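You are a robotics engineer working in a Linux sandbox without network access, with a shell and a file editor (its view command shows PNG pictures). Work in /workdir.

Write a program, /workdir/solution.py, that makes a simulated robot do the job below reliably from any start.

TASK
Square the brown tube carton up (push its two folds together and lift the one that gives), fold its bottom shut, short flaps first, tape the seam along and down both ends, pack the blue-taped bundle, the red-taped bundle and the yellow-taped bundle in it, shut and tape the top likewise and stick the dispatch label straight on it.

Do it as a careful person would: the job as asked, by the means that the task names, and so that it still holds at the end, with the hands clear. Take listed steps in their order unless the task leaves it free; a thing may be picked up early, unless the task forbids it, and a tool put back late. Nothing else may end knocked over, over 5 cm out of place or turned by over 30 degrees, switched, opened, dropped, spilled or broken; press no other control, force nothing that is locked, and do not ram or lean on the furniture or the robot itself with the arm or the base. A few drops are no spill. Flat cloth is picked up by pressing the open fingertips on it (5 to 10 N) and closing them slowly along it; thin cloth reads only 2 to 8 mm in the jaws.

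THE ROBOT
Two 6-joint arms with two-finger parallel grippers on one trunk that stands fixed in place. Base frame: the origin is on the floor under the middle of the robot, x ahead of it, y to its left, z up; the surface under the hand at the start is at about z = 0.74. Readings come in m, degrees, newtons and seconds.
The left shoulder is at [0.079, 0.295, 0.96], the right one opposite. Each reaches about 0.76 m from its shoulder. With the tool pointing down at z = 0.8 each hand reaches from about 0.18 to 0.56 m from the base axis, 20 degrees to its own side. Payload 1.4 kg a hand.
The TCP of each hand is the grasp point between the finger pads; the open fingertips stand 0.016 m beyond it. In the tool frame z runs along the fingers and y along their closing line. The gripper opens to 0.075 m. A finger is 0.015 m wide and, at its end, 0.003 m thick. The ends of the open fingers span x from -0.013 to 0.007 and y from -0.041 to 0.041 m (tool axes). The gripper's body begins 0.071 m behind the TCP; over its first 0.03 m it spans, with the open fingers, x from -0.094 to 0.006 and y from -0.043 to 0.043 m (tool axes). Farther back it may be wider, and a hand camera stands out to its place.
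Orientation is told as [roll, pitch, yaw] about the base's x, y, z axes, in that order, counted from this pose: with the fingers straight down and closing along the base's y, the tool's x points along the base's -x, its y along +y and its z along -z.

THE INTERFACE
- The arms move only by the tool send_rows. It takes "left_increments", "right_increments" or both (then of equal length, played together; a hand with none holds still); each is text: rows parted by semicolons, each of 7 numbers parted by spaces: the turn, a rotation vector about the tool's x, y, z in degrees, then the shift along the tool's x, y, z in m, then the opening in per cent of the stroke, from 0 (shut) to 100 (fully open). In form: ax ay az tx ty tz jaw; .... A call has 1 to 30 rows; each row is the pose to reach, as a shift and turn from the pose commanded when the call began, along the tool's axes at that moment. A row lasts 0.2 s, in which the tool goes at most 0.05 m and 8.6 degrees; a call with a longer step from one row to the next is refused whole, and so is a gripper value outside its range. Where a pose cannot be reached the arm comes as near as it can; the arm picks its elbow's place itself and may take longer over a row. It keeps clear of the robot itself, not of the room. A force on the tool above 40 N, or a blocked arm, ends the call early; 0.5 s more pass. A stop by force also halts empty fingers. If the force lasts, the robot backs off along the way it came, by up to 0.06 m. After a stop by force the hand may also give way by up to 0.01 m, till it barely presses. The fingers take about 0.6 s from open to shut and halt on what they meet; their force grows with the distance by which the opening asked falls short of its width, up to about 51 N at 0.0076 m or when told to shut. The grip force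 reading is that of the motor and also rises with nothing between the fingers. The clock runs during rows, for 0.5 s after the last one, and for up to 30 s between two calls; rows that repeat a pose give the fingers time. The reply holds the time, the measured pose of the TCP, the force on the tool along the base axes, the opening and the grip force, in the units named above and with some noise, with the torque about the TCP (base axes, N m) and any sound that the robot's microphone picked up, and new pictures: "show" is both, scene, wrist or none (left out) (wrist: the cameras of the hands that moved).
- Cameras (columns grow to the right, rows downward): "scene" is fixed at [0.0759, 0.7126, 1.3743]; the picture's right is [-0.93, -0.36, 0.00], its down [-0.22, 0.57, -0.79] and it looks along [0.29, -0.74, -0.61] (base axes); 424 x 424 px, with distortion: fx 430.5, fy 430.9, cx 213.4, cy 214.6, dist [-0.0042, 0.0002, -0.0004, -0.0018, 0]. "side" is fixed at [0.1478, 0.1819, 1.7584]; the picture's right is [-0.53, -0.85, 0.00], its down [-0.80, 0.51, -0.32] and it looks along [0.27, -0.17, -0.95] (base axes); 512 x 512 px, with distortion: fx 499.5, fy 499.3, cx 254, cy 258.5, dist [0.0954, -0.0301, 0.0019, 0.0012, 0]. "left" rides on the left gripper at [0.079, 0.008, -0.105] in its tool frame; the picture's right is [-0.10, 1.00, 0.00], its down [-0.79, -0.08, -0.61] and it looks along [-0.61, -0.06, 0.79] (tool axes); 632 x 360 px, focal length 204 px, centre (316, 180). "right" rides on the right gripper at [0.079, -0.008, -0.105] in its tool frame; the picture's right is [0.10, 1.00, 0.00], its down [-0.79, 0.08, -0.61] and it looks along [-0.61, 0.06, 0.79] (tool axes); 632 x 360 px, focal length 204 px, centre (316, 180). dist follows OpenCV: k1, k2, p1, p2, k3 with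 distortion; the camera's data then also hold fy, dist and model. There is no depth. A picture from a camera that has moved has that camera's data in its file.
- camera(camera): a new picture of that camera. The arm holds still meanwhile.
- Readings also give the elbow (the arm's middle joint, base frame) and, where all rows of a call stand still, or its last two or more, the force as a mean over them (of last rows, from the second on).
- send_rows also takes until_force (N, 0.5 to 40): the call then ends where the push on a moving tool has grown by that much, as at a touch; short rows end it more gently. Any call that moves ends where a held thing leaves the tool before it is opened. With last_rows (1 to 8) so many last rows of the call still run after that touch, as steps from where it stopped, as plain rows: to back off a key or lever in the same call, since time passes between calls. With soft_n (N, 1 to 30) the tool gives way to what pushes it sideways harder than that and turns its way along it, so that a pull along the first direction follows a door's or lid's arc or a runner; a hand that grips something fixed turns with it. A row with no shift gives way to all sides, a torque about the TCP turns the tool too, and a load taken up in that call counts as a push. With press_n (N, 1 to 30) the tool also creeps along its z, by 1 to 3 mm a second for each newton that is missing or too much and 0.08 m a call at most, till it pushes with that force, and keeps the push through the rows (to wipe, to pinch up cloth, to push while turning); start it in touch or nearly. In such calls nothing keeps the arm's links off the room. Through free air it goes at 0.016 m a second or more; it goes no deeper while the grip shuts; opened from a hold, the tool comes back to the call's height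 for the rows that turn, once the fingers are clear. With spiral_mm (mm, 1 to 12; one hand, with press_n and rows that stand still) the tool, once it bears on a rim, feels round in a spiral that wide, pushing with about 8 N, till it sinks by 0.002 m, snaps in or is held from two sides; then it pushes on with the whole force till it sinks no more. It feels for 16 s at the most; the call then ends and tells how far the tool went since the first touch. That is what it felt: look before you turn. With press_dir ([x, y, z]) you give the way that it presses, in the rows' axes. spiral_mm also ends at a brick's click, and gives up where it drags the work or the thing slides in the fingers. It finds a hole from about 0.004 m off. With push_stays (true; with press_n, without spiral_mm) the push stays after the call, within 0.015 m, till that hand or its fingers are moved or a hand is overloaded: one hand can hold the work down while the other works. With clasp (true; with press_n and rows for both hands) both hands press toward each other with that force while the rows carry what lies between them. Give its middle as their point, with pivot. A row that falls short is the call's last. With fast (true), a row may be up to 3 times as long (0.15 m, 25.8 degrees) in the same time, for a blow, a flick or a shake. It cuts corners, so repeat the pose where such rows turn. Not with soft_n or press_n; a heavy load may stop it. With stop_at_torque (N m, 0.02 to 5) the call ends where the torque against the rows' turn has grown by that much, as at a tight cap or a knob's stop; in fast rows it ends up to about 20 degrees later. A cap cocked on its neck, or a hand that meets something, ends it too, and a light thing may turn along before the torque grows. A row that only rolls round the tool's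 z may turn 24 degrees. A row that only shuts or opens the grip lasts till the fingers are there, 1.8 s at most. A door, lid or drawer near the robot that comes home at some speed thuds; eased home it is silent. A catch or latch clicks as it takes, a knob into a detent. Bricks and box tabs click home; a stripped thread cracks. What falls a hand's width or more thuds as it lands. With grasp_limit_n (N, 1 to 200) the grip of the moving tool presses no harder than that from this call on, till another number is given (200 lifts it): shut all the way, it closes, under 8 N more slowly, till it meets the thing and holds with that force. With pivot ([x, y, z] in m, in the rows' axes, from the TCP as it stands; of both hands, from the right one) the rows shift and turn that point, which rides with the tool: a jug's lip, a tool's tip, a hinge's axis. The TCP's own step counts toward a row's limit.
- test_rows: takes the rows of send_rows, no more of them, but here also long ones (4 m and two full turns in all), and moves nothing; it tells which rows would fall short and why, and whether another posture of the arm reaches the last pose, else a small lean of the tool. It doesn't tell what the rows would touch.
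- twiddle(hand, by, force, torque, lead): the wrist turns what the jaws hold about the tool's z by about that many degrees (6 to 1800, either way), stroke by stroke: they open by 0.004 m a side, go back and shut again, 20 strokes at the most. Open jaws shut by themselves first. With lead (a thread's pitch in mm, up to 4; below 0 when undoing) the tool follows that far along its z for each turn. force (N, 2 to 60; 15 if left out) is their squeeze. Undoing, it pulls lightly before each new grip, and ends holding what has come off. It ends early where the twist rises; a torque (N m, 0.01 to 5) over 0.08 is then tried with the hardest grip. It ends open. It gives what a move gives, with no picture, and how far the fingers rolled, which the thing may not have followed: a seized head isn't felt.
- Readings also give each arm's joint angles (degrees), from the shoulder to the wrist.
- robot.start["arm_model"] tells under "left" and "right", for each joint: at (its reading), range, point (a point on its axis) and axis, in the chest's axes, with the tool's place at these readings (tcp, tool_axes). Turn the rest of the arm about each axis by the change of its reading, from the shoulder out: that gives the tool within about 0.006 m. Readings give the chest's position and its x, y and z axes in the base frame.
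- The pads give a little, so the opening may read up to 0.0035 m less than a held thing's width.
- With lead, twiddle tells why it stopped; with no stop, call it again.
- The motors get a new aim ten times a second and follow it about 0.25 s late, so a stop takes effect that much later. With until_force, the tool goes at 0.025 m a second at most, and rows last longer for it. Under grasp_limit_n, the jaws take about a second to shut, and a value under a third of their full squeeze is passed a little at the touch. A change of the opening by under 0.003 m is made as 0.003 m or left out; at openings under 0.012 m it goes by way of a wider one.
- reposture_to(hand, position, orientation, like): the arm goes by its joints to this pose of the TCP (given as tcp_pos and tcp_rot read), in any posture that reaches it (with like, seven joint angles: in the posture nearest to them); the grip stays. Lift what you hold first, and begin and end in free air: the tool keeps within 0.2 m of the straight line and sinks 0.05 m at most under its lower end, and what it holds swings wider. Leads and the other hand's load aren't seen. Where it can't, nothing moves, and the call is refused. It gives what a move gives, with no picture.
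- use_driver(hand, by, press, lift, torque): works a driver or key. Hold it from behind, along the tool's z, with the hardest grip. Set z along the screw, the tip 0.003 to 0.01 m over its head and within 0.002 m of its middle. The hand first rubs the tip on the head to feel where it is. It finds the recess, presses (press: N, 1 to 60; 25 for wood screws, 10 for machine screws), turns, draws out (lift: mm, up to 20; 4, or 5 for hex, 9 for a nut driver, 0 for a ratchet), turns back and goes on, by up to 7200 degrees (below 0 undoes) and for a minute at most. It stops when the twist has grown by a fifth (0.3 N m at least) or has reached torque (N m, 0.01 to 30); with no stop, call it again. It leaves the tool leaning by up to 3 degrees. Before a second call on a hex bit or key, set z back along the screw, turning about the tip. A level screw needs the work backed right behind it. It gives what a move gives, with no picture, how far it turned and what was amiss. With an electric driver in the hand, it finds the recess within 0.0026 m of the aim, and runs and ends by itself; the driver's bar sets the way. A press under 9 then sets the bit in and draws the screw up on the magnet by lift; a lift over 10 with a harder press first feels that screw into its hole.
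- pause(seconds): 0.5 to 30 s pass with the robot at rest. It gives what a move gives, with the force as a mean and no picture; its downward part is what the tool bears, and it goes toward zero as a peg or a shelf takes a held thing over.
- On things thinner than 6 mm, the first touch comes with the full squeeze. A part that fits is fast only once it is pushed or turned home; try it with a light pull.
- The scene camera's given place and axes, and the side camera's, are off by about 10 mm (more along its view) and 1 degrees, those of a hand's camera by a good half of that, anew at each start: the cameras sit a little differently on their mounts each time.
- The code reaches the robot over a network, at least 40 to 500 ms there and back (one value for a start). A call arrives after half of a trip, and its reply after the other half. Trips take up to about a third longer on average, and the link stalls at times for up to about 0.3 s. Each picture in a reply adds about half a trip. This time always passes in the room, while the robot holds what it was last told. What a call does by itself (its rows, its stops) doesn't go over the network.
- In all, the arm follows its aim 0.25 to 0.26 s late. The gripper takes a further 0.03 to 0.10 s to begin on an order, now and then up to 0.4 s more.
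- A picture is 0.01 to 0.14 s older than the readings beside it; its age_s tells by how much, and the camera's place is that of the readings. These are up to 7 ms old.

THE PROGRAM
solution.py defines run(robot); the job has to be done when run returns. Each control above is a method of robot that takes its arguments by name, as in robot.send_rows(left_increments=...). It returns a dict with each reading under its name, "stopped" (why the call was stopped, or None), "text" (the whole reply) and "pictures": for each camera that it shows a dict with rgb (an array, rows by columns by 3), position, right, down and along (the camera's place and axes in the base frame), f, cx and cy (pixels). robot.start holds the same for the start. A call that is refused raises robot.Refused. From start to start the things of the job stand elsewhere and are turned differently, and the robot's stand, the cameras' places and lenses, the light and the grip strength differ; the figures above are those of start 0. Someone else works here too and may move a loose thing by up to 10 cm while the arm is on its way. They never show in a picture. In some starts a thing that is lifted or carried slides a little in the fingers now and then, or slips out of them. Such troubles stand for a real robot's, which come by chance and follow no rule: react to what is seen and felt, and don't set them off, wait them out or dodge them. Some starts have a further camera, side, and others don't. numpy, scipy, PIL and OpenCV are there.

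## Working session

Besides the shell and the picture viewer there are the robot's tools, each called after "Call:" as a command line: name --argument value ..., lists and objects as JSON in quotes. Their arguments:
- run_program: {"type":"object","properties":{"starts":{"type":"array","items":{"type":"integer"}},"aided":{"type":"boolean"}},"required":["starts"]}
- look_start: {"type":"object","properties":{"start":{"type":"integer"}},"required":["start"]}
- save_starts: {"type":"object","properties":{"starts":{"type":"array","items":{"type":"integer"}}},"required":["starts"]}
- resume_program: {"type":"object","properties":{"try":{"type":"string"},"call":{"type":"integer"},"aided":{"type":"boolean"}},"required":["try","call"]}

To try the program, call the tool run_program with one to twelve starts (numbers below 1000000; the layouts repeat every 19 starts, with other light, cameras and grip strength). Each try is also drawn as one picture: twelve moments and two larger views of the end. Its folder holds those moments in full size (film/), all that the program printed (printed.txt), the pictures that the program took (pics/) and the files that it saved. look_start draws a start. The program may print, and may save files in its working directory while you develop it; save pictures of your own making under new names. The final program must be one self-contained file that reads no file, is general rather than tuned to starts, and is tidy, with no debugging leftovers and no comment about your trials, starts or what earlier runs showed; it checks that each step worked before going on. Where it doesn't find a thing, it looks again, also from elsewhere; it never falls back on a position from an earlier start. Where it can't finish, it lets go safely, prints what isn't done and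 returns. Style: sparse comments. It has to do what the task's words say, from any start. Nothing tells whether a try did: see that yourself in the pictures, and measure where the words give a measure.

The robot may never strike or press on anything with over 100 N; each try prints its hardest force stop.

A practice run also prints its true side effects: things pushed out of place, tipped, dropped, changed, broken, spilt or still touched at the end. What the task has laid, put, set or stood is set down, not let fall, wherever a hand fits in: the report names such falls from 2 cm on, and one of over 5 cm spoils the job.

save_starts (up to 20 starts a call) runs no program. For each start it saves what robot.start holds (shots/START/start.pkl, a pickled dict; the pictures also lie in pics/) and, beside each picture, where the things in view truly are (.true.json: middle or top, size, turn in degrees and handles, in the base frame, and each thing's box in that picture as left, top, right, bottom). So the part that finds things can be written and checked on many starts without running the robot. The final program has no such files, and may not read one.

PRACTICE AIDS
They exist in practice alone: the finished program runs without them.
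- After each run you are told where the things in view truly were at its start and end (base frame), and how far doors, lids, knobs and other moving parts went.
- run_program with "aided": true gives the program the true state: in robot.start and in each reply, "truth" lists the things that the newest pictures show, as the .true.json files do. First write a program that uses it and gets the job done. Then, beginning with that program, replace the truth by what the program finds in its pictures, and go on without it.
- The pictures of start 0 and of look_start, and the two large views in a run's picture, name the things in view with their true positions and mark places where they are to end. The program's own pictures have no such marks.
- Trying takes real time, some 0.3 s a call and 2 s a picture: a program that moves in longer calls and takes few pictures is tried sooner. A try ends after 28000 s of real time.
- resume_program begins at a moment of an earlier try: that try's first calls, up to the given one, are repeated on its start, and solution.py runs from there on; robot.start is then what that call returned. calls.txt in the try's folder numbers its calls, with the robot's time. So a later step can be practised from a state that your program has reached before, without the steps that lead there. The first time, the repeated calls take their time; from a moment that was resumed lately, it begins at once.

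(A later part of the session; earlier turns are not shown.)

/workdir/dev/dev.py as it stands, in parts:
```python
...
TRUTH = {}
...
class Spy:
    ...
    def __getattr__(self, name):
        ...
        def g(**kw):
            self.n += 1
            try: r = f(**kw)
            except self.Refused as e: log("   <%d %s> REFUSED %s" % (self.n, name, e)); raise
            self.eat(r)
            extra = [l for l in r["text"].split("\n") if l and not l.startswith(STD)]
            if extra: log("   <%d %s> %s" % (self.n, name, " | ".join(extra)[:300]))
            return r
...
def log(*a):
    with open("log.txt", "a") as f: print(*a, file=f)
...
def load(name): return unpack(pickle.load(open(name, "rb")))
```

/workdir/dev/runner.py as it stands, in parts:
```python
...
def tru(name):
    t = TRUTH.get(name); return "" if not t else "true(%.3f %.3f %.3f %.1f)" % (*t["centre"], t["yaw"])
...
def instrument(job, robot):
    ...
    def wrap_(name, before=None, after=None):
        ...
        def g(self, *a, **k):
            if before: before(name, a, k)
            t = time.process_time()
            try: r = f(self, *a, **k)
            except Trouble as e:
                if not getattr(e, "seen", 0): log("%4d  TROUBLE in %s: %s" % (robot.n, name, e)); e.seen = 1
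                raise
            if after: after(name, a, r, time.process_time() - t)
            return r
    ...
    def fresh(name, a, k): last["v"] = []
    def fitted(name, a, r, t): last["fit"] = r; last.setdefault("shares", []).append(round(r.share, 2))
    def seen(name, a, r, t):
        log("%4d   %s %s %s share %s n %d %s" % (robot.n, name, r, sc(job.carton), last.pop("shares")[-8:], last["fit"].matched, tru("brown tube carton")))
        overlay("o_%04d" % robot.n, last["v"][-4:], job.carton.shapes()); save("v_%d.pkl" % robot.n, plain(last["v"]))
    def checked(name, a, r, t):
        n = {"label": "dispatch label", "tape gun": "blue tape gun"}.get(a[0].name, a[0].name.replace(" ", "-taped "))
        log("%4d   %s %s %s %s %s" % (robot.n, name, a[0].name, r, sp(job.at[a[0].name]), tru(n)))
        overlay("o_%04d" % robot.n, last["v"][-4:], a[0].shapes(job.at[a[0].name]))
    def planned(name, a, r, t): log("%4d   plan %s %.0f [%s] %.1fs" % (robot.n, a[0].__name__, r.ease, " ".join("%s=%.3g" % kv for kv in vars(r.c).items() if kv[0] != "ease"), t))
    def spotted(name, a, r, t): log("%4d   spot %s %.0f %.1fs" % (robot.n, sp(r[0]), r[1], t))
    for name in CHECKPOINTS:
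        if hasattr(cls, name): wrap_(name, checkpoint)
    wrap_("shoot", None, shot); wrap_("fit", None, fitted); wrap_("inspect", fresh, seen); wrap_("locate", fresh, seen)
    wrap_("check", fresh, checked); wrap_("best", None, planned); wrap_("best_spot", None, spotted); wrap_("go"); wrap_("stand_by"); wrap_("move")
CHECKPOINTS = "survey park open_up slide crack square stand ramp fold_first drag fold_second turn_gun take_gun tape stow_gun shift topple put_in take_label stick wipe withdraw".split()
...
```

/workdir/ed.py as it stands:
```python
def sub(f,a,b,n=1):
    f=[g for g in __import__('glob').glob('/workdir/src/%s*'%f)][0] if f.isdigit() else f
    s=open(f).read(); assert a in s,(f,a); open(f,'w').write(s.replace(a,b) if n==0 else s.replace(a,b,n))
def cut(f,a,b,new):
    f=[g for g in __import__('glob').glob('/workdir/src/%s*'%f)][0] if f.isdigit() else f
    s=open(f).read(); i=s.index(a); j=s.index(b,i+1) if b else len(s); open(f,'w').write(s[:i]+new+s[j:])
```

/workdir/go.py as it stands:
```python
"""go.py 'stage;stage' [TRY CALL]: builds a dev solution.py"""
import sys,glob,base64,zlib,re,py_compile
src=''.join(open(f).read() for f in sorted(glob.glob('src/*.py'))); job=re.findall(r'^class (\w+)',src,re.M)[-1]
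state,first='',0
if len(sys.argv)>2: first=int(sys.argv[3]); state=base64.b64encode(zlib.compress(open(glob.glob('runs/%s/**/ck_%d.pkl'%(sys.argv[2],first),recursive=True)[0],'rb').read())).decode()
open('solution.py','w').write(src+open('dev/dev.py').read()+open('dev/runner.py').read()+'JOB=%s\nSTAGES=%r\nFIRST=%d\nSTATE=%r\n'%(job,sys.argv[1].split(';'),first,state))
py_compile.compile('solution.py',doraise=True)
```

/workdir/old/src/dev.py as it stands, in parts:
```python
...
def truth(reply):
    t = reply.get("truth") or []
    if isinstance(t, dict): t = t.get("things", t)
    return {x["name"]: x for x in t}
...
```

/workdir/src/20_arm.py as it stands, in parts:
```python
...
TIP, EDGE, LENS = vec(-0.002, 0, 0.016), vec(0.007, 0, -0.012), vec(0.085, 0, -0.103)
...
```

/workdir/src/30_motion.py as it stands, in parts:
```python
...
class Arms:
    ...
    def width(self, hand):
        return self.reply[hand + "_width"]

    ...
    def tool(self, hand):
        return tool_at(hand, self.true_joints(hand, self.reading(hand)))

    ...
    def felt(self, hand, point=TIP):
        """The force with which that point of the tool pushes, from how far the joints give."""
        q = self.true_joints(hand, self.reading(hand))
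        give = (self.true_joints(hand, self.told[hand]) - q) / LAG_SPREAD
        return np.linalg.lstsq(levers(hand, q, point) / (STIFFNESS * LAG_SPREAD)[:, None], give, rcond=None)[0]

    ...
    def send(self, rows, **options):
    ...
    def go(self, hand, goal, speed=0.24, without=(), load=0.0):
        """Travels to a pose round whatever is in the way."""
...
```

```bash
cd /workdir; ls runs/093_start5 | head -80 | tr '\n' ' '; cut -c1-260 runs/093_start5/log.txt | head -120
```

```text
calls.txt ck_0.pkl ck_121.pkl ck_146.pkl ck_163.pkl ck_173.pkl ck_189.pkl ck_199.pkl ck_216.pkl ck_226.pkl ck_244.pkl ck_254.pkl ck_279.pkl ck_301.pkl ck_311.pkl ck_325.pkl ck_340.pkl ck_350.pkl ck_367.pkl ck_377.pkl ck_394.pkl ck_404.pkl ck_51.pkl ck_68.pkl ck_83.pkl ck_98.pkl film film.png log.txt o_0057.jpg o_0068.jpg o_0072.jpg o_0083.jpg o_0087.jpg o_0098.jpg o_0106.jpg o_0121.jpg o_0128.jpg o_0140.jpg o_0146.jpg o_0153.jpg o_0173.jpg o_0179.jpg o_0199.jpg o_0205.jpg o_0226.jpg o_0232.jpg o_0254.jpg o_0261.jpg o_0273.jpg o_0279.jpg o_0286.jpg o_0311.jpg o_0318.jpg o_0325.jpg o_0332.jpg o_0350.jpg o_0356.jpg o_0377.jpg o_0383.jpg o_0404.jpg pics printed.txt solution.py truth.pkl v_106.pkl v_121.pkl v_128.pkl v_140.pkl v_146.pkl v_153.pkl v_173.pkl v_179.pkl v_199.pkl v_205.pkl v_226.pkl v_232.pkl v_254.pkl v_261.pkl v_273.pkl    0 == survey
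   0 SURVEY   t=0
  51 == clear_table
  51 PARK yellow bundle  t=94
  51   plan taking 41 [facing=0.88 lean=16.3] 0.0s
  51   plan taking 41 [facing=0.88 lean=16.3] 0.0s
  57   check yellow bundle True (0.576 0.278 37.8) true(0.574 0.281 0.758 -51.0)
  68   check yellow bundle True (0.405 0.656 135.4) true(0.398 0.655 0.758 46.0)
  68 PARK red bundle  t=124
  68   plan taking 18 [facing=1 lean=-0.147] 0.0s
  68   plan taking 18 [facing=1 lean=-0.146] 0.0s
  72   check red bundle True (0.429 0.140 -4.7) true(0.426 0.141 0.758 -94.0)
  83   check red bundle True (0.370 0.570 135.4) true(0.363 0.569 0.758 46.0)
  83 PARK blue bundle  t=152
  83   plan taking 13 [facing=0.838 lean=0.562] 0.0s
  83   plan taking 13 [facing=0.838 lean=0.573] 0.0s
  87   check blue bundle True (0.437 0.067 -5.0) true(0.435 0.068 0.758 86.0)
  98   check blue bundle True (0.302 0.539 -43.4) true(0.296 0.533 0.758 47.0)
  98 == square_up
  98 OPEN_UP   t=177
  98   plan cracking 11 [end=-0.151 pin_at=0.00658 pin_turn=4.86 pin_tilt=7.88 camera=1 swing=-1 lean=41.6] 0.5s
  98   plan squaring 15 [left_tilt=-0.00617 left_camera=-0.328 right_tilt=14.8 right_camera=0.447 lean=8] 0.4s
  98   plan grasping 59 [facing=0.548 lean=2.49 along=0.00749 bend=15.4] 0.1s
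  98 CRACK   t=177
  98   plan cracking 11 [end=-0.151 pin_at=0.00658 pin_turn=4.86 pin_tilt=7.88 camera=1 swing=-1 lean=41.6] 0.4s
 106   inspect True L(0.463 -0.096 -90.6) c2 f[ 2 -2  1 -2] share [np.float64(0.99)] n 640 true(0.460 -0.090 0.742 -90.0)
 121   inspect True L(0.466 -0.085 -91.8) c7 f[ 2 -2  1  1] share [np.float64(0.98)] n 650 true(0.464 -0.080 0.742 -91.0)
 121 OPEN_UP   t=216
 121   plan squaring 17 [left_tilt=2.32 left_camera=-0.662 right_tilt=6.19 right_camera=0.505 lean=11.8] 0.4s
 121 SQUARE   t=216
 121   plan squaring 17 [left_tilt=2.32 left_camera=-0.662 right_tilt=6.19 right_camera=0.505 lean=11.8] 0.4s
 128   inspect True L(0.464 -0.083 -91.5) c6 f[ 2 -1  1  2] share [np.float64(0.89)] n 420 true(0.464 -0.080 0.742 -91.0)
 140   inspect False L(0.464 -0.083 -91.5) c81 f[ 2 -1  1  2] share [np.float64(0.1)] n 65 true(0.462 -0.004 0.742 -93.0)
 146   locate None L(0.463 -0.007 -93.6) c2 f[5 0 1 4] share [np.float64(0.3), np.float64(0.2), np.float64(0.42), np.float64(1.0)] n 773 true(0.462 -0.004 0.742 -93.0)
 146 OPEN_UP   t=262
 146   plan cracking 11 [end=-0.657 pin_at=0.00901 pin_turn=13.1 pin_tilt=11 camera=0.342 swing=-2.57 lean=51.7] 0.5s
 146   plan squaring 17 [left_tilt=3.17 left_camera=-0.535 right_tilt=10.9 right_camera=0.493 lean=16.5] 0.4s
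 146   plan grasping 58 [facing=0.607 lean=9.75 along=0.000191 bend=15] 0.1s
 146 CRACK   t=262
 146   plan cracking 11 [end=-0.657 pin_at=0.00901 pin_turn=13.1 pin_tilt=11 camera=0.342 swing=-2.57 lean=51.7] 0.5s
 153   inspect True L(0.466 -0.009 -94.0) c2 f[ 4 -4  2  1] share [np.float64(0.97)] n 649 true(0.462 -0.004 0.742 -93.0)
   <163 send_rows> stopped in row 10 (right hand): the force on the tool passed its limit at 40 N (the readings are from after the stop); the commanded pose is now the measured one
 163  TROUBLE in move: a move was cut short (stopped in row 10 (right hand): the force on the tool passed its limit at 40 N (the readings are from after the stop); the commanded pose is now the measured one)
 163 WITHDRAW   t=290
 173   locate None L(0.469 -0.008 -94.8) c3 f[ 5 -1 -1  5] share [np.float64(0.97)] n 729 true(0.466 -0.005 0.742 -94.0)
 173 OPEN_UP   t=300
 173   plan cracking 15 [end=-0.765 pin_at=-0.0403 pin_turn=21.9 pin_tilt=9.36 camera=0.159 swing=-1.9 lean=53.4] 0.4s
 173   plan squaring 17 [left_tilt=3.22 left_camera=-1 right_tilt=12 right_camera=0.713 lean=16.6] 0.4s
 173   plan grasping 58 [facing=0.899 lean=9.76 along=-0.000152 bend=15] 0.1s
 173 CRACK   t=300
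 173   plan cracking 15 [end=-0.765 pin_at=-0.0403 pin_turn=21.9 pin_tilt=9.36 camera=0.159 swing=-1.9 lean=53.4] 0.5s
 179   inspect True L(0.473 -0.009 -95.1) c3 f[ 3 -2  1  3] share [np.float64(0.91)] n 594 true(0.466 -0.005 0.742 -94.0)
   <189 send_rows> stopped in row 10 (right hand): the force on the tool passed its limit at 40 N (the readings are from after the stop); the commanded pose is now the measured one
 189  TROUBLE in move: a move was cut short (stopped in row 10 (right hand): the force on the tool passed its limit at 40 N (the readings are from after the stop); the commanded pose is now the measured one)
 189 WITHDRAW   t=322
 199   locate None L(0.475 -0.009 -96.8) c4 f[ 5 -1 -2  8] share [np.float64(0.98)] n 754 true(0.473 -0.006 0.742 -96.0)
 199 OPEN_UP   t=332
 199   plan cracking 17 [end=-0.694 pin_at=-0.0467 pin_turn=38.9 pin_tilt=7.99 camera=0.512 swing=0.335 lean=53.2] 0.5s
 199   plan squaring 17 [left_tilt=3.29 left_camera=-0.465 right_tilt=13.2 right_camera=0.797 lean=16.9] 0.4s
 199   plan grasping 58 [facing=0.223 lean=9.77 along=-9.29e-05 bend=15] 0.1s
 199 CRACK   t=332
 199   plan cracking 17 [end=-0.694 pin_at=-0.0467 pin_turn=38.9 pin_tilt=7.99 camera=0.512 swing=0.335 lean=53.2] 0.5s
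 205   inspect True L(0.479 -0.011 -97.2) c3 f[ 5 -2 -1  6] share [np.float64(0.88)] n 588 true(0.473 -0.006 0.742 -96.0)
   <216 send_rows> stopped in row 12 (right hand): the force on the tool passed its limit at 40 N (the readings are from after the stop); the commanded pose is now the measured one
 216  TROUBLE in move: a move was cut short (stopped in row 12 (right hand): the force on the tool passed its limit at 40 N (the readings are from after the stop); the commanded pose is now the measured one)
 216 WITHDRAW   t=354
 226   locate None L(0.483 -0.012 -99.1) c4 f[ 4 -2 -1  7] share [np.float64(0.98)] n 720 true(0.480 -0.008 0.742 -99.0)
 226 OPEN_UP   t=364
 226   plan cracking 17 [end=-0.735 pin_at=-0.0471 pin_turn=38.1 pin_tilt=7.8 camera=0.467 swing=0.497 lean=52.8] 0.4s
 226   plan squaring 17 [left_tilt=6.35 left_camera=-0.578 right_tilt=14.5 right_camera=0.351 lean=17.3] 0.4s
 226   plan grasping 58 [facing=0.0586 lean=9.75 along=4.13e-05 bend=15] 0.1s
 226 CRACK   t=364
 226   plan cracking 17 [end=-0.735 pin_at=-0.0471 pin_turn=38.1 pin_tilt=7.8 camera=0.467 swing=0.497 lean=52.8] 0.4s
 232   inspect True L(0.486 -0.013 -99.5) c3 f[ 5 -2  0  6] share [np.float64(0.89)] n 574 true(0.480 -0.008 0.742 -99.0)
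   <244 send_rows> stopped in row 12 (right hand): the force on the tool passed its limit at 40 N (the readings are from after the stop); the commanded pose is now the measured one
 244  TROUBLE in move: a move was cut short (stopped in row 12 (right hand): the force on the tool passed its limit at 40 N (the readings are from after the stop); the commanded pose is now the measured one)
 244 WITHDRAW   t=387
 254   locate None L(0.489 -0.013 -100.9) c4 f[ 4 -2 -2  9] share [np.float64(0.98)] n 726 true(0.486 -0.010 0.742 -101.0)
 254 OPEN_UP   t=397
 254   plan squaring 17 [left_tilt=12.7 left_camera=-0.618 right_tilt=15.6 right_camera=0.839 lean=17.7] 0.4s
 254 SQUARE   t=397
 254   plan squaring 17 [left_tilt=12.7 left_camera=-0.618 right_tilt=15.6 right_camera=0.839 lean=17.7] 0.4s
 261   inspect True L(0.486 -0.014 -100.5) c4 f[ 3  0 -2  9] share [np.float64(0.87)] n 457 true(0.486 -0.010 0.742 -101.0)
 273   inspect False L(0.486 -0.014 -100.5) c81 f[ 3  0 -2  9] share [np.float64(0.28)] n 208 true(0.491 0.036 0.742 -102.0)
 279   locate None L(0.491 0.032 -101.9) c2 f[4 0 1 7] share [np.float64(0.44), np.float64(0.65), np.float64(0.99), np.float64(0.99)] n 767 true(0.491 0.036 0.742 -102.0)
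 279 OPEN_UP   t=441
 279   plan cracking 16 [end=-0.525 pin_at=-0.0376 pin_turn=38.7 pin_tilt=8.46 camera=0.552 swing=-1.87 lean=53.6] 0.5s
 279   plan squaring 17 [left_tilt=20.6 left_camera=-0.782 right_tilt=23 right_camera=0.241 lean=20.1] 0.4s
 279   plan grasping 56 [facing=0.735 lean=10.6 along=-8.25e-05 bend=15.1] 0.1s
 279 CRACK   t=441
 279   plan cracking 16 [end=-0.525 pin_at=-0.0376 pin_turn=38.7 pin_tilt=8.46 camera=0.552 swing=-1.87 lean=53.6] 0.5s
 286   inspect True L(0.495 0.031 -102.5) c1 f[ 5 -1  1  4] share [np.float64(0.86)] n 597 true(0.491 0.036 0.742 -102.0)
   <301 send_rows> stopped in row 9 (right hand): the force on the tool passed its limit at 40 N (the readings are from after the stop); the commanded pose is now the measured one
 301  TROUBLE in move: a move was cut short (stopped in row 9 (right hand): the force on the tool passed its limit at 40 N (the readings are from after the stop); the commanded pose is now the measured one)
 301 WITHDRAW   t=473
 311   locate None L(0.498 0.031 -103.7) c2 f[ 4 -2 -2  7] share [np.float64(0.98)] n 744 true(0.495 0.034 0.742 -103.0)
 311 OPEN_UP   t=484
 311   plan cracking 14 [end=-0.116 pin_at=-0.0422 pin_turn=41.7 pin_tilt=9.1 camera=0.415 swing=0.347 lean=52.6] 0.4s
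 311   plan squaring 8 [left_tilt=25 left_camera=-0.442 right_tilt=22.9 right_camera=1 lean=19.9] 0.4s
 311   plan grasping 56 [facing=0.663 lean=11.1 along=9.87e-05 bend=15.2] 0.1s
 311   spot (0.485 0.003 -99.5) 17 8.5s
 311 SLIDE (0.485 0.003 -99.5)  t=484
 311   plan sliding 63 [left_along=-0.00251 left_yaw=19.5 left_lean=16.1 right_along=0.0036 right_yaw=107 right_lean=15.7] 0.4s
 318   inspect True L(0.503 0.034 -105.3) c4 f[ 3  1 -1  4] share [np.float64(0.75)] n 501 true(0.495 0.034 0.742 -103.0)
 325   inspect True L(0.487 0.008 -99.4) c4 f[1 3 3 0] share [np.float64(0.87)] n 561 true(0.483 0.009 0.742 -98.0)
 325 OPEN_UP   t=509
 325   plan cracking 19 [end=-0.525 pin_at=-0.0384 pin_turn=37.2 pin_tilt=8.02 camera=0.713 swing=-0.907 lean=53.2] 0.5s
 325   plan squaring 17 [left_tilt=10.1 left_camera=-0.551 right_tilt=18.5 right_camera=0.497 lean=17.9] 0.4s
 325   plan grasping 58 [facing=0.747 lean=9.74 along=0.000381 bend=15] 0.1s
 325 CRACK   t=509
 325   plan cracking 19 [end=-0.525 pin_at=-0.0384 pin_turn=37.2 pin_tilt=8.02 camera=0.713 swing=-0.907 lean=53.2] 0.5s
 332   inspect True L(0.488 0.003 -99.2) c2 f[ 4 -1  2  1] share [np.float64(0.92)] n 595 true(0.483 0.009 0.742 -98.0)
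   <340 send_rows> stopped in row 9 (right hand): the force on the tool passed its limit at 40 N (the readings are from after the stop); the commanded pose is now the measured one
 340  TROUBLE in move: a move was cut short (stopped in row 9 (right hand): the force on the tool passed its limit at 40 N (the readings are from after the stop); the commanded pose is now the measured one)
 340 WITHDRAW   t=532
 350   locate None L(0.491 0.003 -100.6) c2 f[ 5 -2 -3  5] share [np.float64(0.98)] n 737 true(0.488 0.007 0.742 -100.0)
 350 OPEN_UP   t=542
 350   plan cracking 16 [end=-1 pin_at=-0.0483 pin_turn=40 pin_tilt=7.99 camera=0.994 swing=-0.512 lean=53.4] 0.5s
 350   plan squaring 17 [left_tilt=14.2 left_camera=-0.55 right_tilt=18.7 right_camera=0.432 lean=18.2] 0.4s
 350   plan grasping 58 [facing=0.665 lean=9.75 along=0.000198 bend=15] 0.1s
```

```bash
cd /workdir && sed -n '129,136p;163,165p' runs/093_start5/calls.txt | cut -c1-200; ls runs/093_start5/film runs/093_start5/pics | tr '\n' ' ' | cut -c1-600; cut -c1-200 runs/093_start3/log.txt | grep -v "plan \(sq\|gr\)" | head -50
```

```text
129 230.2 s send_rows
130 236.9 s send_rows
131 242.8 s send_rows
132 243.8 s send_rows
133 245.6 s send_rows
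134 248.3 s send_rows
135 255.0 s send_rows
136 255.9 s send_rows
163 289.9 s send_rows
164 290.8 s reposture_to
165 293.0 s send_rows
runs/093_start5/film: 00_0s.png 01_56s.png 02_101s.png 03_152s.png 04_216s.png 05_263s.png 06_357s.png 07_408s.png 08_455s.png 09_510s.png 10_550s.png 11_607s.png  runs/093_start5/pics: 000_left.json 000_left.png 000_right.json 000_right.png 000_scene.json 000_scene.png 000_side.json 000_side.png 003_scene.json 003_scene.png 004_side.json 004_side.png 007_left.json 007_left.png 010_left.json 010_left.png 013_left.json 013_left.png 015_left.json 015_left.png 018_left.json 018_left.png 020_left.json 020_left.png 022_left.json 022_left.png 026_left.json 026_left.png 028_left.json 028_left.png 032
   0 == survey
   0 SURVEY   t=0
  51 == clear_table
  51 PARK yellow bundle  t=93
  51   plan taking 54 [facing=1 lean=-2.82] 0.0s
  51 PARK red bundle  t=93
  51   plan taking 46 [facing=0.668 lean=0.1] 0.0s
  51   plan taking 46 [facing=0.668 lean=0.103] 0.0s
  57   check red bundle True (0.315 0.442 52.3) true(0.323 0.437 0.758 -38.0)
  68   check red bundle True (0.295 0.747 163.2) true(0.304 0.741 0.758 73.0)
  68 PARK blue bundle  t=123
  68   plan taking 25 [facing=0.347 lean=0.103] 0.0s
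  68 == square_up
  68 OPEN_UP   t=123
  68   plan cracking -137 [end=-0.976 pin_at=0.00818 pin_turn=-7.31 pin_tilt=7.83 camera=-0.992 swing=-18.2 lean=39.4] 0.5s
  68   spot (0.498 0.086 -83.4) 10 9.0s
  68 SLIDE (0.498 0.086 -83.4)  t=123
  68   plan sliding 10 [left_along=-0.00115 left_yaw=43.9 left_lean=14.2 right_along=-0.04 right_yaw=86.3 right_lean=30.7] 0.4s
  77   inspect True L(0.474 0.207 -42.1) c2 f[-1 -1  0  0] share [np.float64(0.98)] n 820 true(0.482 0.205 0.742 -42.0)
  84   inspect True L(0.507 0.096 -76.9) c2 f[ 0 -1 -3  1] share [np.float64(0.94)] n 890 true(0.513 0.094 0.742 -77.0)
  84 OPEN_UP   t=161
  84   plan cracking 11 [end=-0.728 pin_at=0.00355 pin_turn=4.91 pin_tilt=8.32 camera=0.391 swing=-0.864 lean=53.4] 0.4s
  84   spot (0.498 0.088 -82.7) 14 8.2s
  84 SLIDE (0.498 0.088 -82.7)  t=161
  84   plan sliding 28 [left_along=-0.00139 left_yaw=41.9 left_lean=15 right_along=-0.00811 right_yaw=128 right_lean=17.6] 0.4s
  90   inspect True L(0.507 0.097 -77.1) c2 f[3 0 0 0] share [np.float64(0.99)] n 804 true(0.513 0.094 0.742 -77.0)
  97   inspect True L(0.501 0.092 -79.0) c2 f[ 4 -1  0 -1] share [np.float64(0.95)] n 760 true(0.509 0.089 0.742 -80.0)
  97 OPEN_UP   t=184
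  97   plan cracking 13 [end=-0.48 pin_at=0.0086 pin_turn=5.77 pin_tilt=10.6 camera=0.643 swing=0.055 lean=52.7] 0.5s
  97   spot (0.498 0.088 -83.1) 14 8.3s
  97 SLIDE (0.498 0.088 -83.1)  t=184
  97   plan sliding 32 [left_along=-0.000287 left_yaw=46.3 left_lean=15 right_along=-0.00421 right_yaw=128 right_lean=16.7] 0.4s
 103   inspect True L(0.502 0.092 -79.4) c2 f[ 5  0  0 -1] share [np.float64(0.99)] n 830 true(0.509 0.089 0.742 -80.0)
 110   inspect True L(0.501 0.092 -79.3) c2 f[ 5 -2  0  0] share [np.float64(0.97)] n 785 true(0.509 0.089 0.742 -80.0)
 110 OPEN_UP   t=206
 110   plan cracking 14 [end=-0.82 pin_at=0.00962 pin_turn=5.92 pin_tilt=11.1 camera=1 swing=-1.19 lean=53.4] 0.5s
 110   spot (0.498 0.086 -83.0) 15 8.4s
 110 SLIDE (0.498 0.086 -83.0)  t=206
 110   plan sliding 31 [left_along=-0.000208 left_yaw=48.6 left_lean=15.4 right_along=-0.00436 right_yaw=129 right_lean=16.5] 0.4s
 116   inspect True L(0.502 0.092 -79.6) c2 f[ 5 -1 -1 -1] share [np.float64(0.98)] n 822 true(0.509 0.089 0.742 -80.0)
 123   inspect True L(0.501 0.091 -79.3) c2 f[ 6 -1  0 -1] share [np.float64(0.93)] n 760 true(0.509 0.089 0.742 -80.0)
 123 OPEN_UP   t=228
 123   plan cracking 14 [end=-1 pin_at=0.00911 pin_turn=5.86 pin_tilt=11 camera=0.397 swing=0.382 lean=52.2] 0.4s
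 123   spot (0.497 0.086 -82.5) 13 8.1s
 123 SLIDE (0.497 0.086 -82.5)  t=228
 123   plan sliding 31 [left_along=-0.0005 left_yaw=41.3 left_lean=15.1 right_along=-0.003 right_yaw=131 right_lean=16.6] 0.4s
 129   inspect True L(0.501 0.092 -79.5) c2 f[ 6 -1 -1 -1] share [np.float64(0.99)] n 823 true(0.509 0.089 0.742 -80.0)
 136   inspect True L(0.501 0.091 -79.8) c2 f[ 5 -1  0  0] share [np.float64(0.97)] n 792 true(0.508 0.088 0.742 -80.0)
 136 OPEN_UP   t=250
 136   plan cracking 13 [end=-0.93 pin_at=0.00794 pin_turn=6.37 pin_tilt=10.8 camera=0.326 swing=0.802 lean=52.2] 0.5s
```

View /workdir/runs/093_start5/o_0128.jpg

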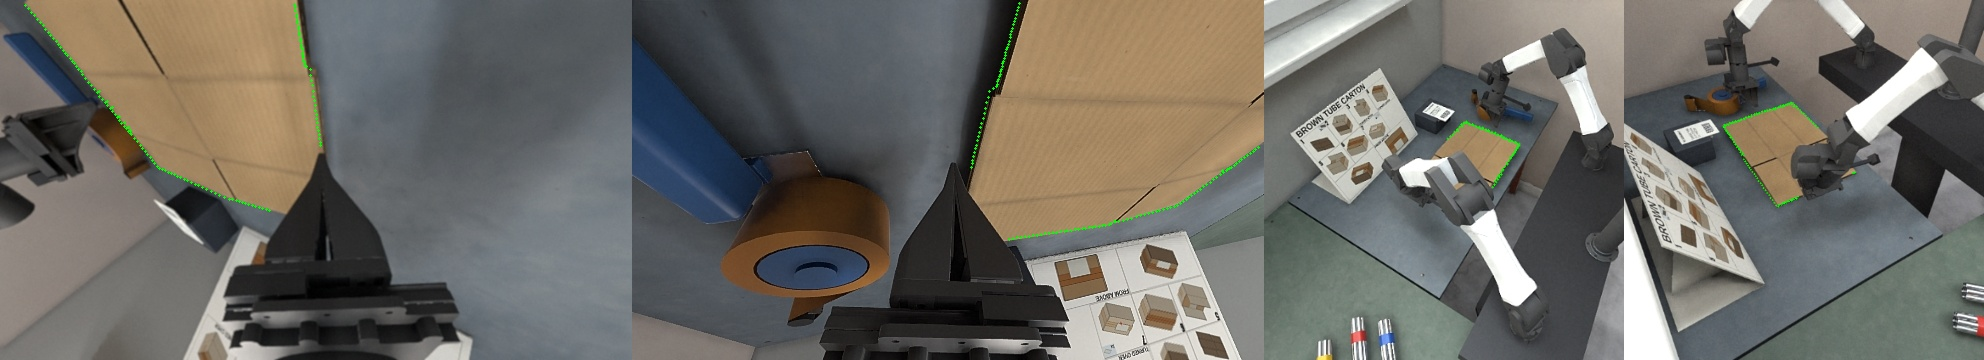

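```bash
cd /workdir && cat > /tmp/e.py <<'EOF'
from ed import *
sub('dev/runner.py','''    for name in CHECKPOINTS:''','''    send = cls.send
    def told(self, rows, **o):
        count = len(next(iter(rows.values()))); step = CHUNK or count
        for i in range(0, count, step):
            try: send(self, {h: r[i:i + step] for h, r in rows.items()}, **o, **(dict(show=SHOW) if CHUNK and SHOW and not last.get("going") else {}))
            finally:
                if VERBOSE and not last.get("going"):
                    log("%4d     " % robot.n + " ".join("%s%s f%s w%.1f" % (h[0].upper(), np.round(1000 * (self.tool(h) @ TIP)).astype(int), np.round(self.felt(h), 1), 1000 * self.width(h)) for h in rows),
                        *([tru("brown tube carton")] + [n.split()[-3][0] + n.split()[-2][0] + "%.0f" % t["now"] for n, t in TRUTH.items() if "now" in t and t["n"] == robot.n]) * (TRUTH.get("brown tube carton", {}).get("n") == robot.n))
    cls.send = told; go = cls.go
    def going(self, *a, **k):
        last["going"] = 1
        try: go(self, *a, **k)
        finally: last["going"] = 0
    cls.go = going
    for name in CHECKPOINTS:''')
sub('dev/runner.py','round(r.share, 2)','float(round(r.share, 2))')
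sub('dev/runner.py','log("%4d  TROUBLE in %s: %s" % (robot.n, name, e))','log("%4d  TROUBLE in %s: %s" % (robot.n, name, str(e)[:60]))')
sub('dev/dev.py','" | ".join(extra)[:300]','" | ".join(extra)[:130]')
sub('go.py',"'JOB=%s","'VERBOSE=%s\\nCHUNK=%s\\nSHOW=%r\\n'%(os.environ.get('V',1),os.environ.get('CHUNK',0),os.environ.get('SHOW',''))+'JOB=%s")
sub('go.py','import sys,','import os,sys,')
EOF
python3 /tmp/e.py; python3 -c "
import pickle;T=pickle.load(open('runs/093_start5/truth.pkl','rb'));print(T['brown tube carton left wall'])"; CHUNK=6 SHOW=scene python3 go.py 'square' 093_start5 121
```

```text
{'name': 'brown tube carton left wall', 'centre': [0.509, 0.043, 0.75], 'moves': 'turns', 'axis': [-0.97, 0.24, 0.0], 'pivot': [0.49, -0.035, 0.753], 'now': 3.3, 'shut_open': [90.0, 0.0], 'n': 404}
```

Call:
resume_program --try "093_start5" --call 121 --aided true

```text
start 5: the program ran to its end; ended at 278 s after 43 calls; force stops 0; side effects: none; picture: runs/094_start5/film.png
truly, at the start (base frame, m): brown tube carton middle [0.46, -0.09, 0.742], turned -90.0 degrees; blue-taped bundle middle [0.435, 0.068, 0.758], turned 86.0 degrees; brown tube carton inside top [0.415, -0.09, 0.823], turned -90.0 degrees; red-taped bundle middle [0.426, 0.141, 0.758], turned -94.0 degrees; yellow-taped bundle middle [0.574, 0.281, 0.758], turned -51.0 degrees; dispatch label middle [0.685, -0.3, 0.815], turned -90.0 degrees; brown tube carton front bottom flap middle [0.369, -0.09, 0.742], turned to 0.0 degrees (shut 90.0, open 0.0); brown tube carton left bottom flap middle [0.373, -0.05, 0.748], turned to 0.0 degrees (shut 90.0, open 0.0); brown tube carton back bottom flap middle [0.369, -0.25, 0.751], turned to 0.0 degrees (shut 90.0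, open 0.0); brown tube carton left wall middle [0.46, -0.05, 0.748], turned to 2.0 degrees (shut 90.0, open 0.0); brown tube carton back wall middle [0.46, -0.25, 0.751], turned to 178.0 degrees (shut 90.0, open 0.0); brown tube carton front top flap middle [0.551, -0.09, 0.742], turned to 0.0 degrees (shut 90.0, open 0.0); brown tube carton left top flap middle [0.547, -0.05, 0.748], turned to 0.0 degrees (shut 90.0, open 0.0); brown tube carton back top flap middle [0.551, -0.25, 0.751], turned to 0.0 degrees (shut 90.0, open 0.0); leaflet middle [0.0, 0.799, 0.873], turned 0.0 degrees
truly, at the end (base frame, m): brown tube carton middle [0.462, 0.001, 0.742], turned -93.0 degrees; blue-taped bundle middle [0.296, 0.533, 0.758], turned 47.0 degrees; brown tube carton inside top [0.417, 0.003, 0.823], turned -93.0 degrees; red-taped bundle middle [0.363, 0.569, 0.758], turned 46.0 degrees; yellow-taped bundle middle [0.398, 0.655, 0.758], turned 46.0 degrees; dispatch label middle [0.685, -0.3, 0.815], turned -90.0 degrees; brown tube carton back bottom flap middle [0.362, -0.154, 0.752], turned to -0.6 degrees (shut 90.0, open 0.0); brown tube carton back wall middle [0.453, -0.159, 0.751], turned to 178.0 degrees (shut 90.0, open 0.0); brown tube carton left bottom flap middle [0.376, 0.046, 0.748], turned to 0.0 degrees (shut 90.0, open 0.0); brown tube carton front bottom flap middle [0.37, 0.006, 0.742], turned to 0.1 degrees (shut 90.0, open 0.0); brown tube carton left wall middle [0.464, 0.041, 0.748], turned to 2.0 degrees (shut 90.0, open 0.0); brown tube carton back top flap middle [0.544, -0.164, 0.751], turned to 0.0 degrees (shut 90.0, open 0.0); brown tube carton left top flap middle [0.551, 0.036, 0.748], turned to -0.0 degrees (shut 90.0, open 0.0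); brown tube carton front top flap middle [0.553, -0.004, 0.742], turned to 0.4 degrees (shut 90.0, open 0.0); label feeder middle [0.711, -0.3, 0.777], turned -90.0 degrees; blue tape gun middle [0.493, -0.498, 0.769], turned 5.0 degrees
truly, parts that move: brown tube carton front bottom flap turns from 90 (shut) to 0 (open) degrees: 0 at the start, -1.3 to 0.1 on the way, 0.1 at the end; brown tube carton left bottom flap turns from 90 (shut) to 0 (open) degrees: 0 at the start, 0 to 0 on the way, 0 at the end; brown tube carton back bottom flap turns from 90 (shut) to 0 (open) degrees: 0 at the start, -0.6 to 0 on the way, -0.6 at the end; brown tube carton left wall turns from 90 (shut) to 0 (open) degrees: 2 at the start, 2 to 30.1 on the way, 2 at the end; brown tube carton back wall turns from 90 (shut) to 0 (open) degrees: 178 at the start, 149.9 to 178 on the way, 178 at the end; brown tube carton front top flap turns from 90 (shut) to 0 (open) degrees: 0 at the start, 0 to 0.6 on the way, 0.4 at the end; brown tube carton left top flap turns from 90 (shut) to 0 (open) degrees: 0 at the start, 0 to 0 on the way, -0 at the end; brown tube carton back top flap turns from 90 (shut) to 0 (open) degrees: 0 at the start, 0 to 0 on the way, 0 at the end
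```

```bash
cd /workdir && cut -c1-220 $(ls -d runs/* | tail -1)/log.txt
```

```text
 121 == square
 121 SQUARE   t=217
 121   plan squaring 17 [left_tilt=2.32 left_camera=-0.662 right_tilt=6.19 right_camera=0.505 lean=11.8] 0.4s
 127     R[ 356 -389  801] f[ 0.  -0.2  0.2] w0.0 true(0.464 -0.080 0.742 -91.0) fb-0 lb0 bb-1 cl6 cb174 rt-0 bt0 lt0 ft1
 132   inspect True L(0.464 -0.083 -91.5) c6 f[ 1 -1  1  2] share [0.89] n 411 true(0.464 -0.080 0.742 -91.0)
 133     L[470  52 745] f[-0.1 -0.8 -0.8] w0.0 R[ 457 -378  753] f[ 0.1  0.  -1.3] w0.0 true(0.464 -0.080 0.742 -91.0) lb0 bb-1 cl6 cb174 rt-0 bt0 lt0 cr6 rb1
 134     L[463  20 750] f[ 0.3 -1.3 -0.8] w0.0 R[ 454 -342  753] f[-0.1  1.1  0.7] w0.0 true(0.464 -0.058 0.742 -92.0) fb0 lb0 bb-1 cl7 cb173 rt-0 lt-0 ft0 cr7 rb1
 135     L[458 -11 763] f[-0.  -0.3 -0. ] w0.0 R[ 445 -302  761] f[-0.   0.1  1.5] w0.0 true(0.463 -0.020 0.742 -93.0) fb0 lb0 bb-1 cl9 cb171 rt-0 lt-0 ft0 cr9 rb1
 136     L[462   2 757] f[ 0.1  0.1 -0.1] w0.0 R[ 450 -313  791] f[ 0.2 -0.2 -0.3] w0.0 true(0.463 -0.019 0.742 -93.0) fb0 lb0 bb-1 cl6 cb174 rt-0 lt-0 ft0 cr6 rb1
 137     L[464  12 752] f[-0.1  0.4 -0.7] w0.0 R[ 452 -306  825] f[-0.2 -0.5  1.4] w0.0 true(0.463 -0.018 0.742 -93.0) fb0 lb0 cl4 cb176 rt-0 bt0 lt-0 ft0 cr4 rb1
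 138     L[465  20 749] f[ 0.1  0.6 -0.5] w0.0 R[ 455 -287  856] f[-0.1 -0.3  1.2] w0.0 true(0.463 -0.017 0.742 -93.0) fb0 lb0 cl2 cb178 rt-0 bt0 lt-0 ft0 cr2 rb1
 139     L[465  26 748] f[-0.3  0.4 -0. ] w0.0 R[ 455 -254  876] f[ 0.  -0.5  1.1] w0.0 true(0.463 -0.016 0.742 -93.0) fb0 lb0 cl2 cb178 rt-0 bt0 lt-0 ft0 cr2 rb1
 140     L[467  31 750] f[ 0.5 -1.1 -0.1] w0.0 R[ 458 -220  889] f[-0.1 -0.3  1.1] w0.0 true(0.463 -0.016 0.742 -93.0) fb0 lb0 cl2 cb178 rt-0 bt0 lt-0 ft0 cr2 rb1
 141     L[467  33 748] f[-0.   0.4  0.1] w0.0 R[ 461 -189  891] f[-0.1 -0.2  0.1] w0.0 true(0.463 -0.016 0.742 -93.0) fb0 lb0 bb-1 cl2 cb178 rt-0 bt0 lt-0 ft0 cr2
 142     L[467  33 748] f[-0.   0.4  0.1] w0.0 R[ 462 -151  881] f[-0.1 -0.   1. ] w0.0 true(0.463 -0.016 0.742 -93.0) fb0 lb0 bb-1 cl2 cb178 bt0 lt-0 ft0 cr2 rb1
 143     L[467  33 748] f[0.  0.3 0.1] w0.0 R[ 463 -138  874] f[-0.2 -0.1  1.1] w0.0 true(0.463 -0.016 0.742 -93.0) fb0 lb0 bb-1 cl2 cb178 bt0 lt-0 ft0 cr2 rb1
 144     R[ 462 -139  868] f[ 0.1 -0.1 -0.1] w0.0 true(0.463 -0.016 0.742 -93.0) fb0 lb0 bb-1 cl2 cb178 bt0 lt-0 ft0 cr2 rb1
 145     L[466 129 750] f[0.2 0.8 0.6] w0.0 true(0.462 0.001 0.742 -93.0) fb0 lb0 bb-1 cl2 cb178 rt-0 bt0 lt-0 cr2 rb1
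 148     R[ 462 -106  847] f[ 0.2 -0.2 -0.5] w0.0 true(0.462 0.001 0.742 -93.0) fb0 lb0 bb-1 cl2 cb178 rt-0 bt0 ft0 cr2 rb1
 149     R[ 463 -131  867] f[ 0.1 -0.3  0.1] w0.0 true(0.462 0.001 0.742 -93.0) fb0 bb-1 cl2 cb178 rt-0 bt0 lt-0 ft0 cr2 rb1
 150     R[ 462 -184  885] f[-0.1  0.3  0.7] w0.0 true(0.462 0.001 0.742 -93.0) fb0 bb-1 cl2 cb178 rt-0 bt0 lt-0 ft0 cr2 rb1
 151     R[ 461 -235  888] f[-0.2  0.1  0.8] w0.0 true(0.462 0.001 0.742 -93.0) fb0 bb-1 cb178 rt-0 bt0 ft0 cr2 rb1
 152     R[ 458 -279  902] f[-0.1 -0.2  2.4] w0.0 true(0.462 0.001 0.742 -93.0) fb0 bb-1 cb178 rt-0 bt0 ft0 cr2 rb1
 153     R[ 459 -287  910] f[-0.2 -0.1  1.8] w0.0 true(0.462 0.001 0.742 -93.0) fb0 bb-1 cb178 rt-0 bt0 ft0 cr2 rb1
 157   inspect False L(0.464 -0.083 -91.5) c81 f[ 1 -1  1  2] share [0.1] n 69 true(0.462 0.001 0.742 -93.0)
 164   locate None L(0.462 -0.003 -93.4) c2 f[9 0 1 3] share [0.15, 0.23, 0.39, 1.0, 1.0, 1.0, 1.0, 1.0] n 863 true(0.462 0.001 0.742 -93.0)
 164 END t=277 cpu=8
```

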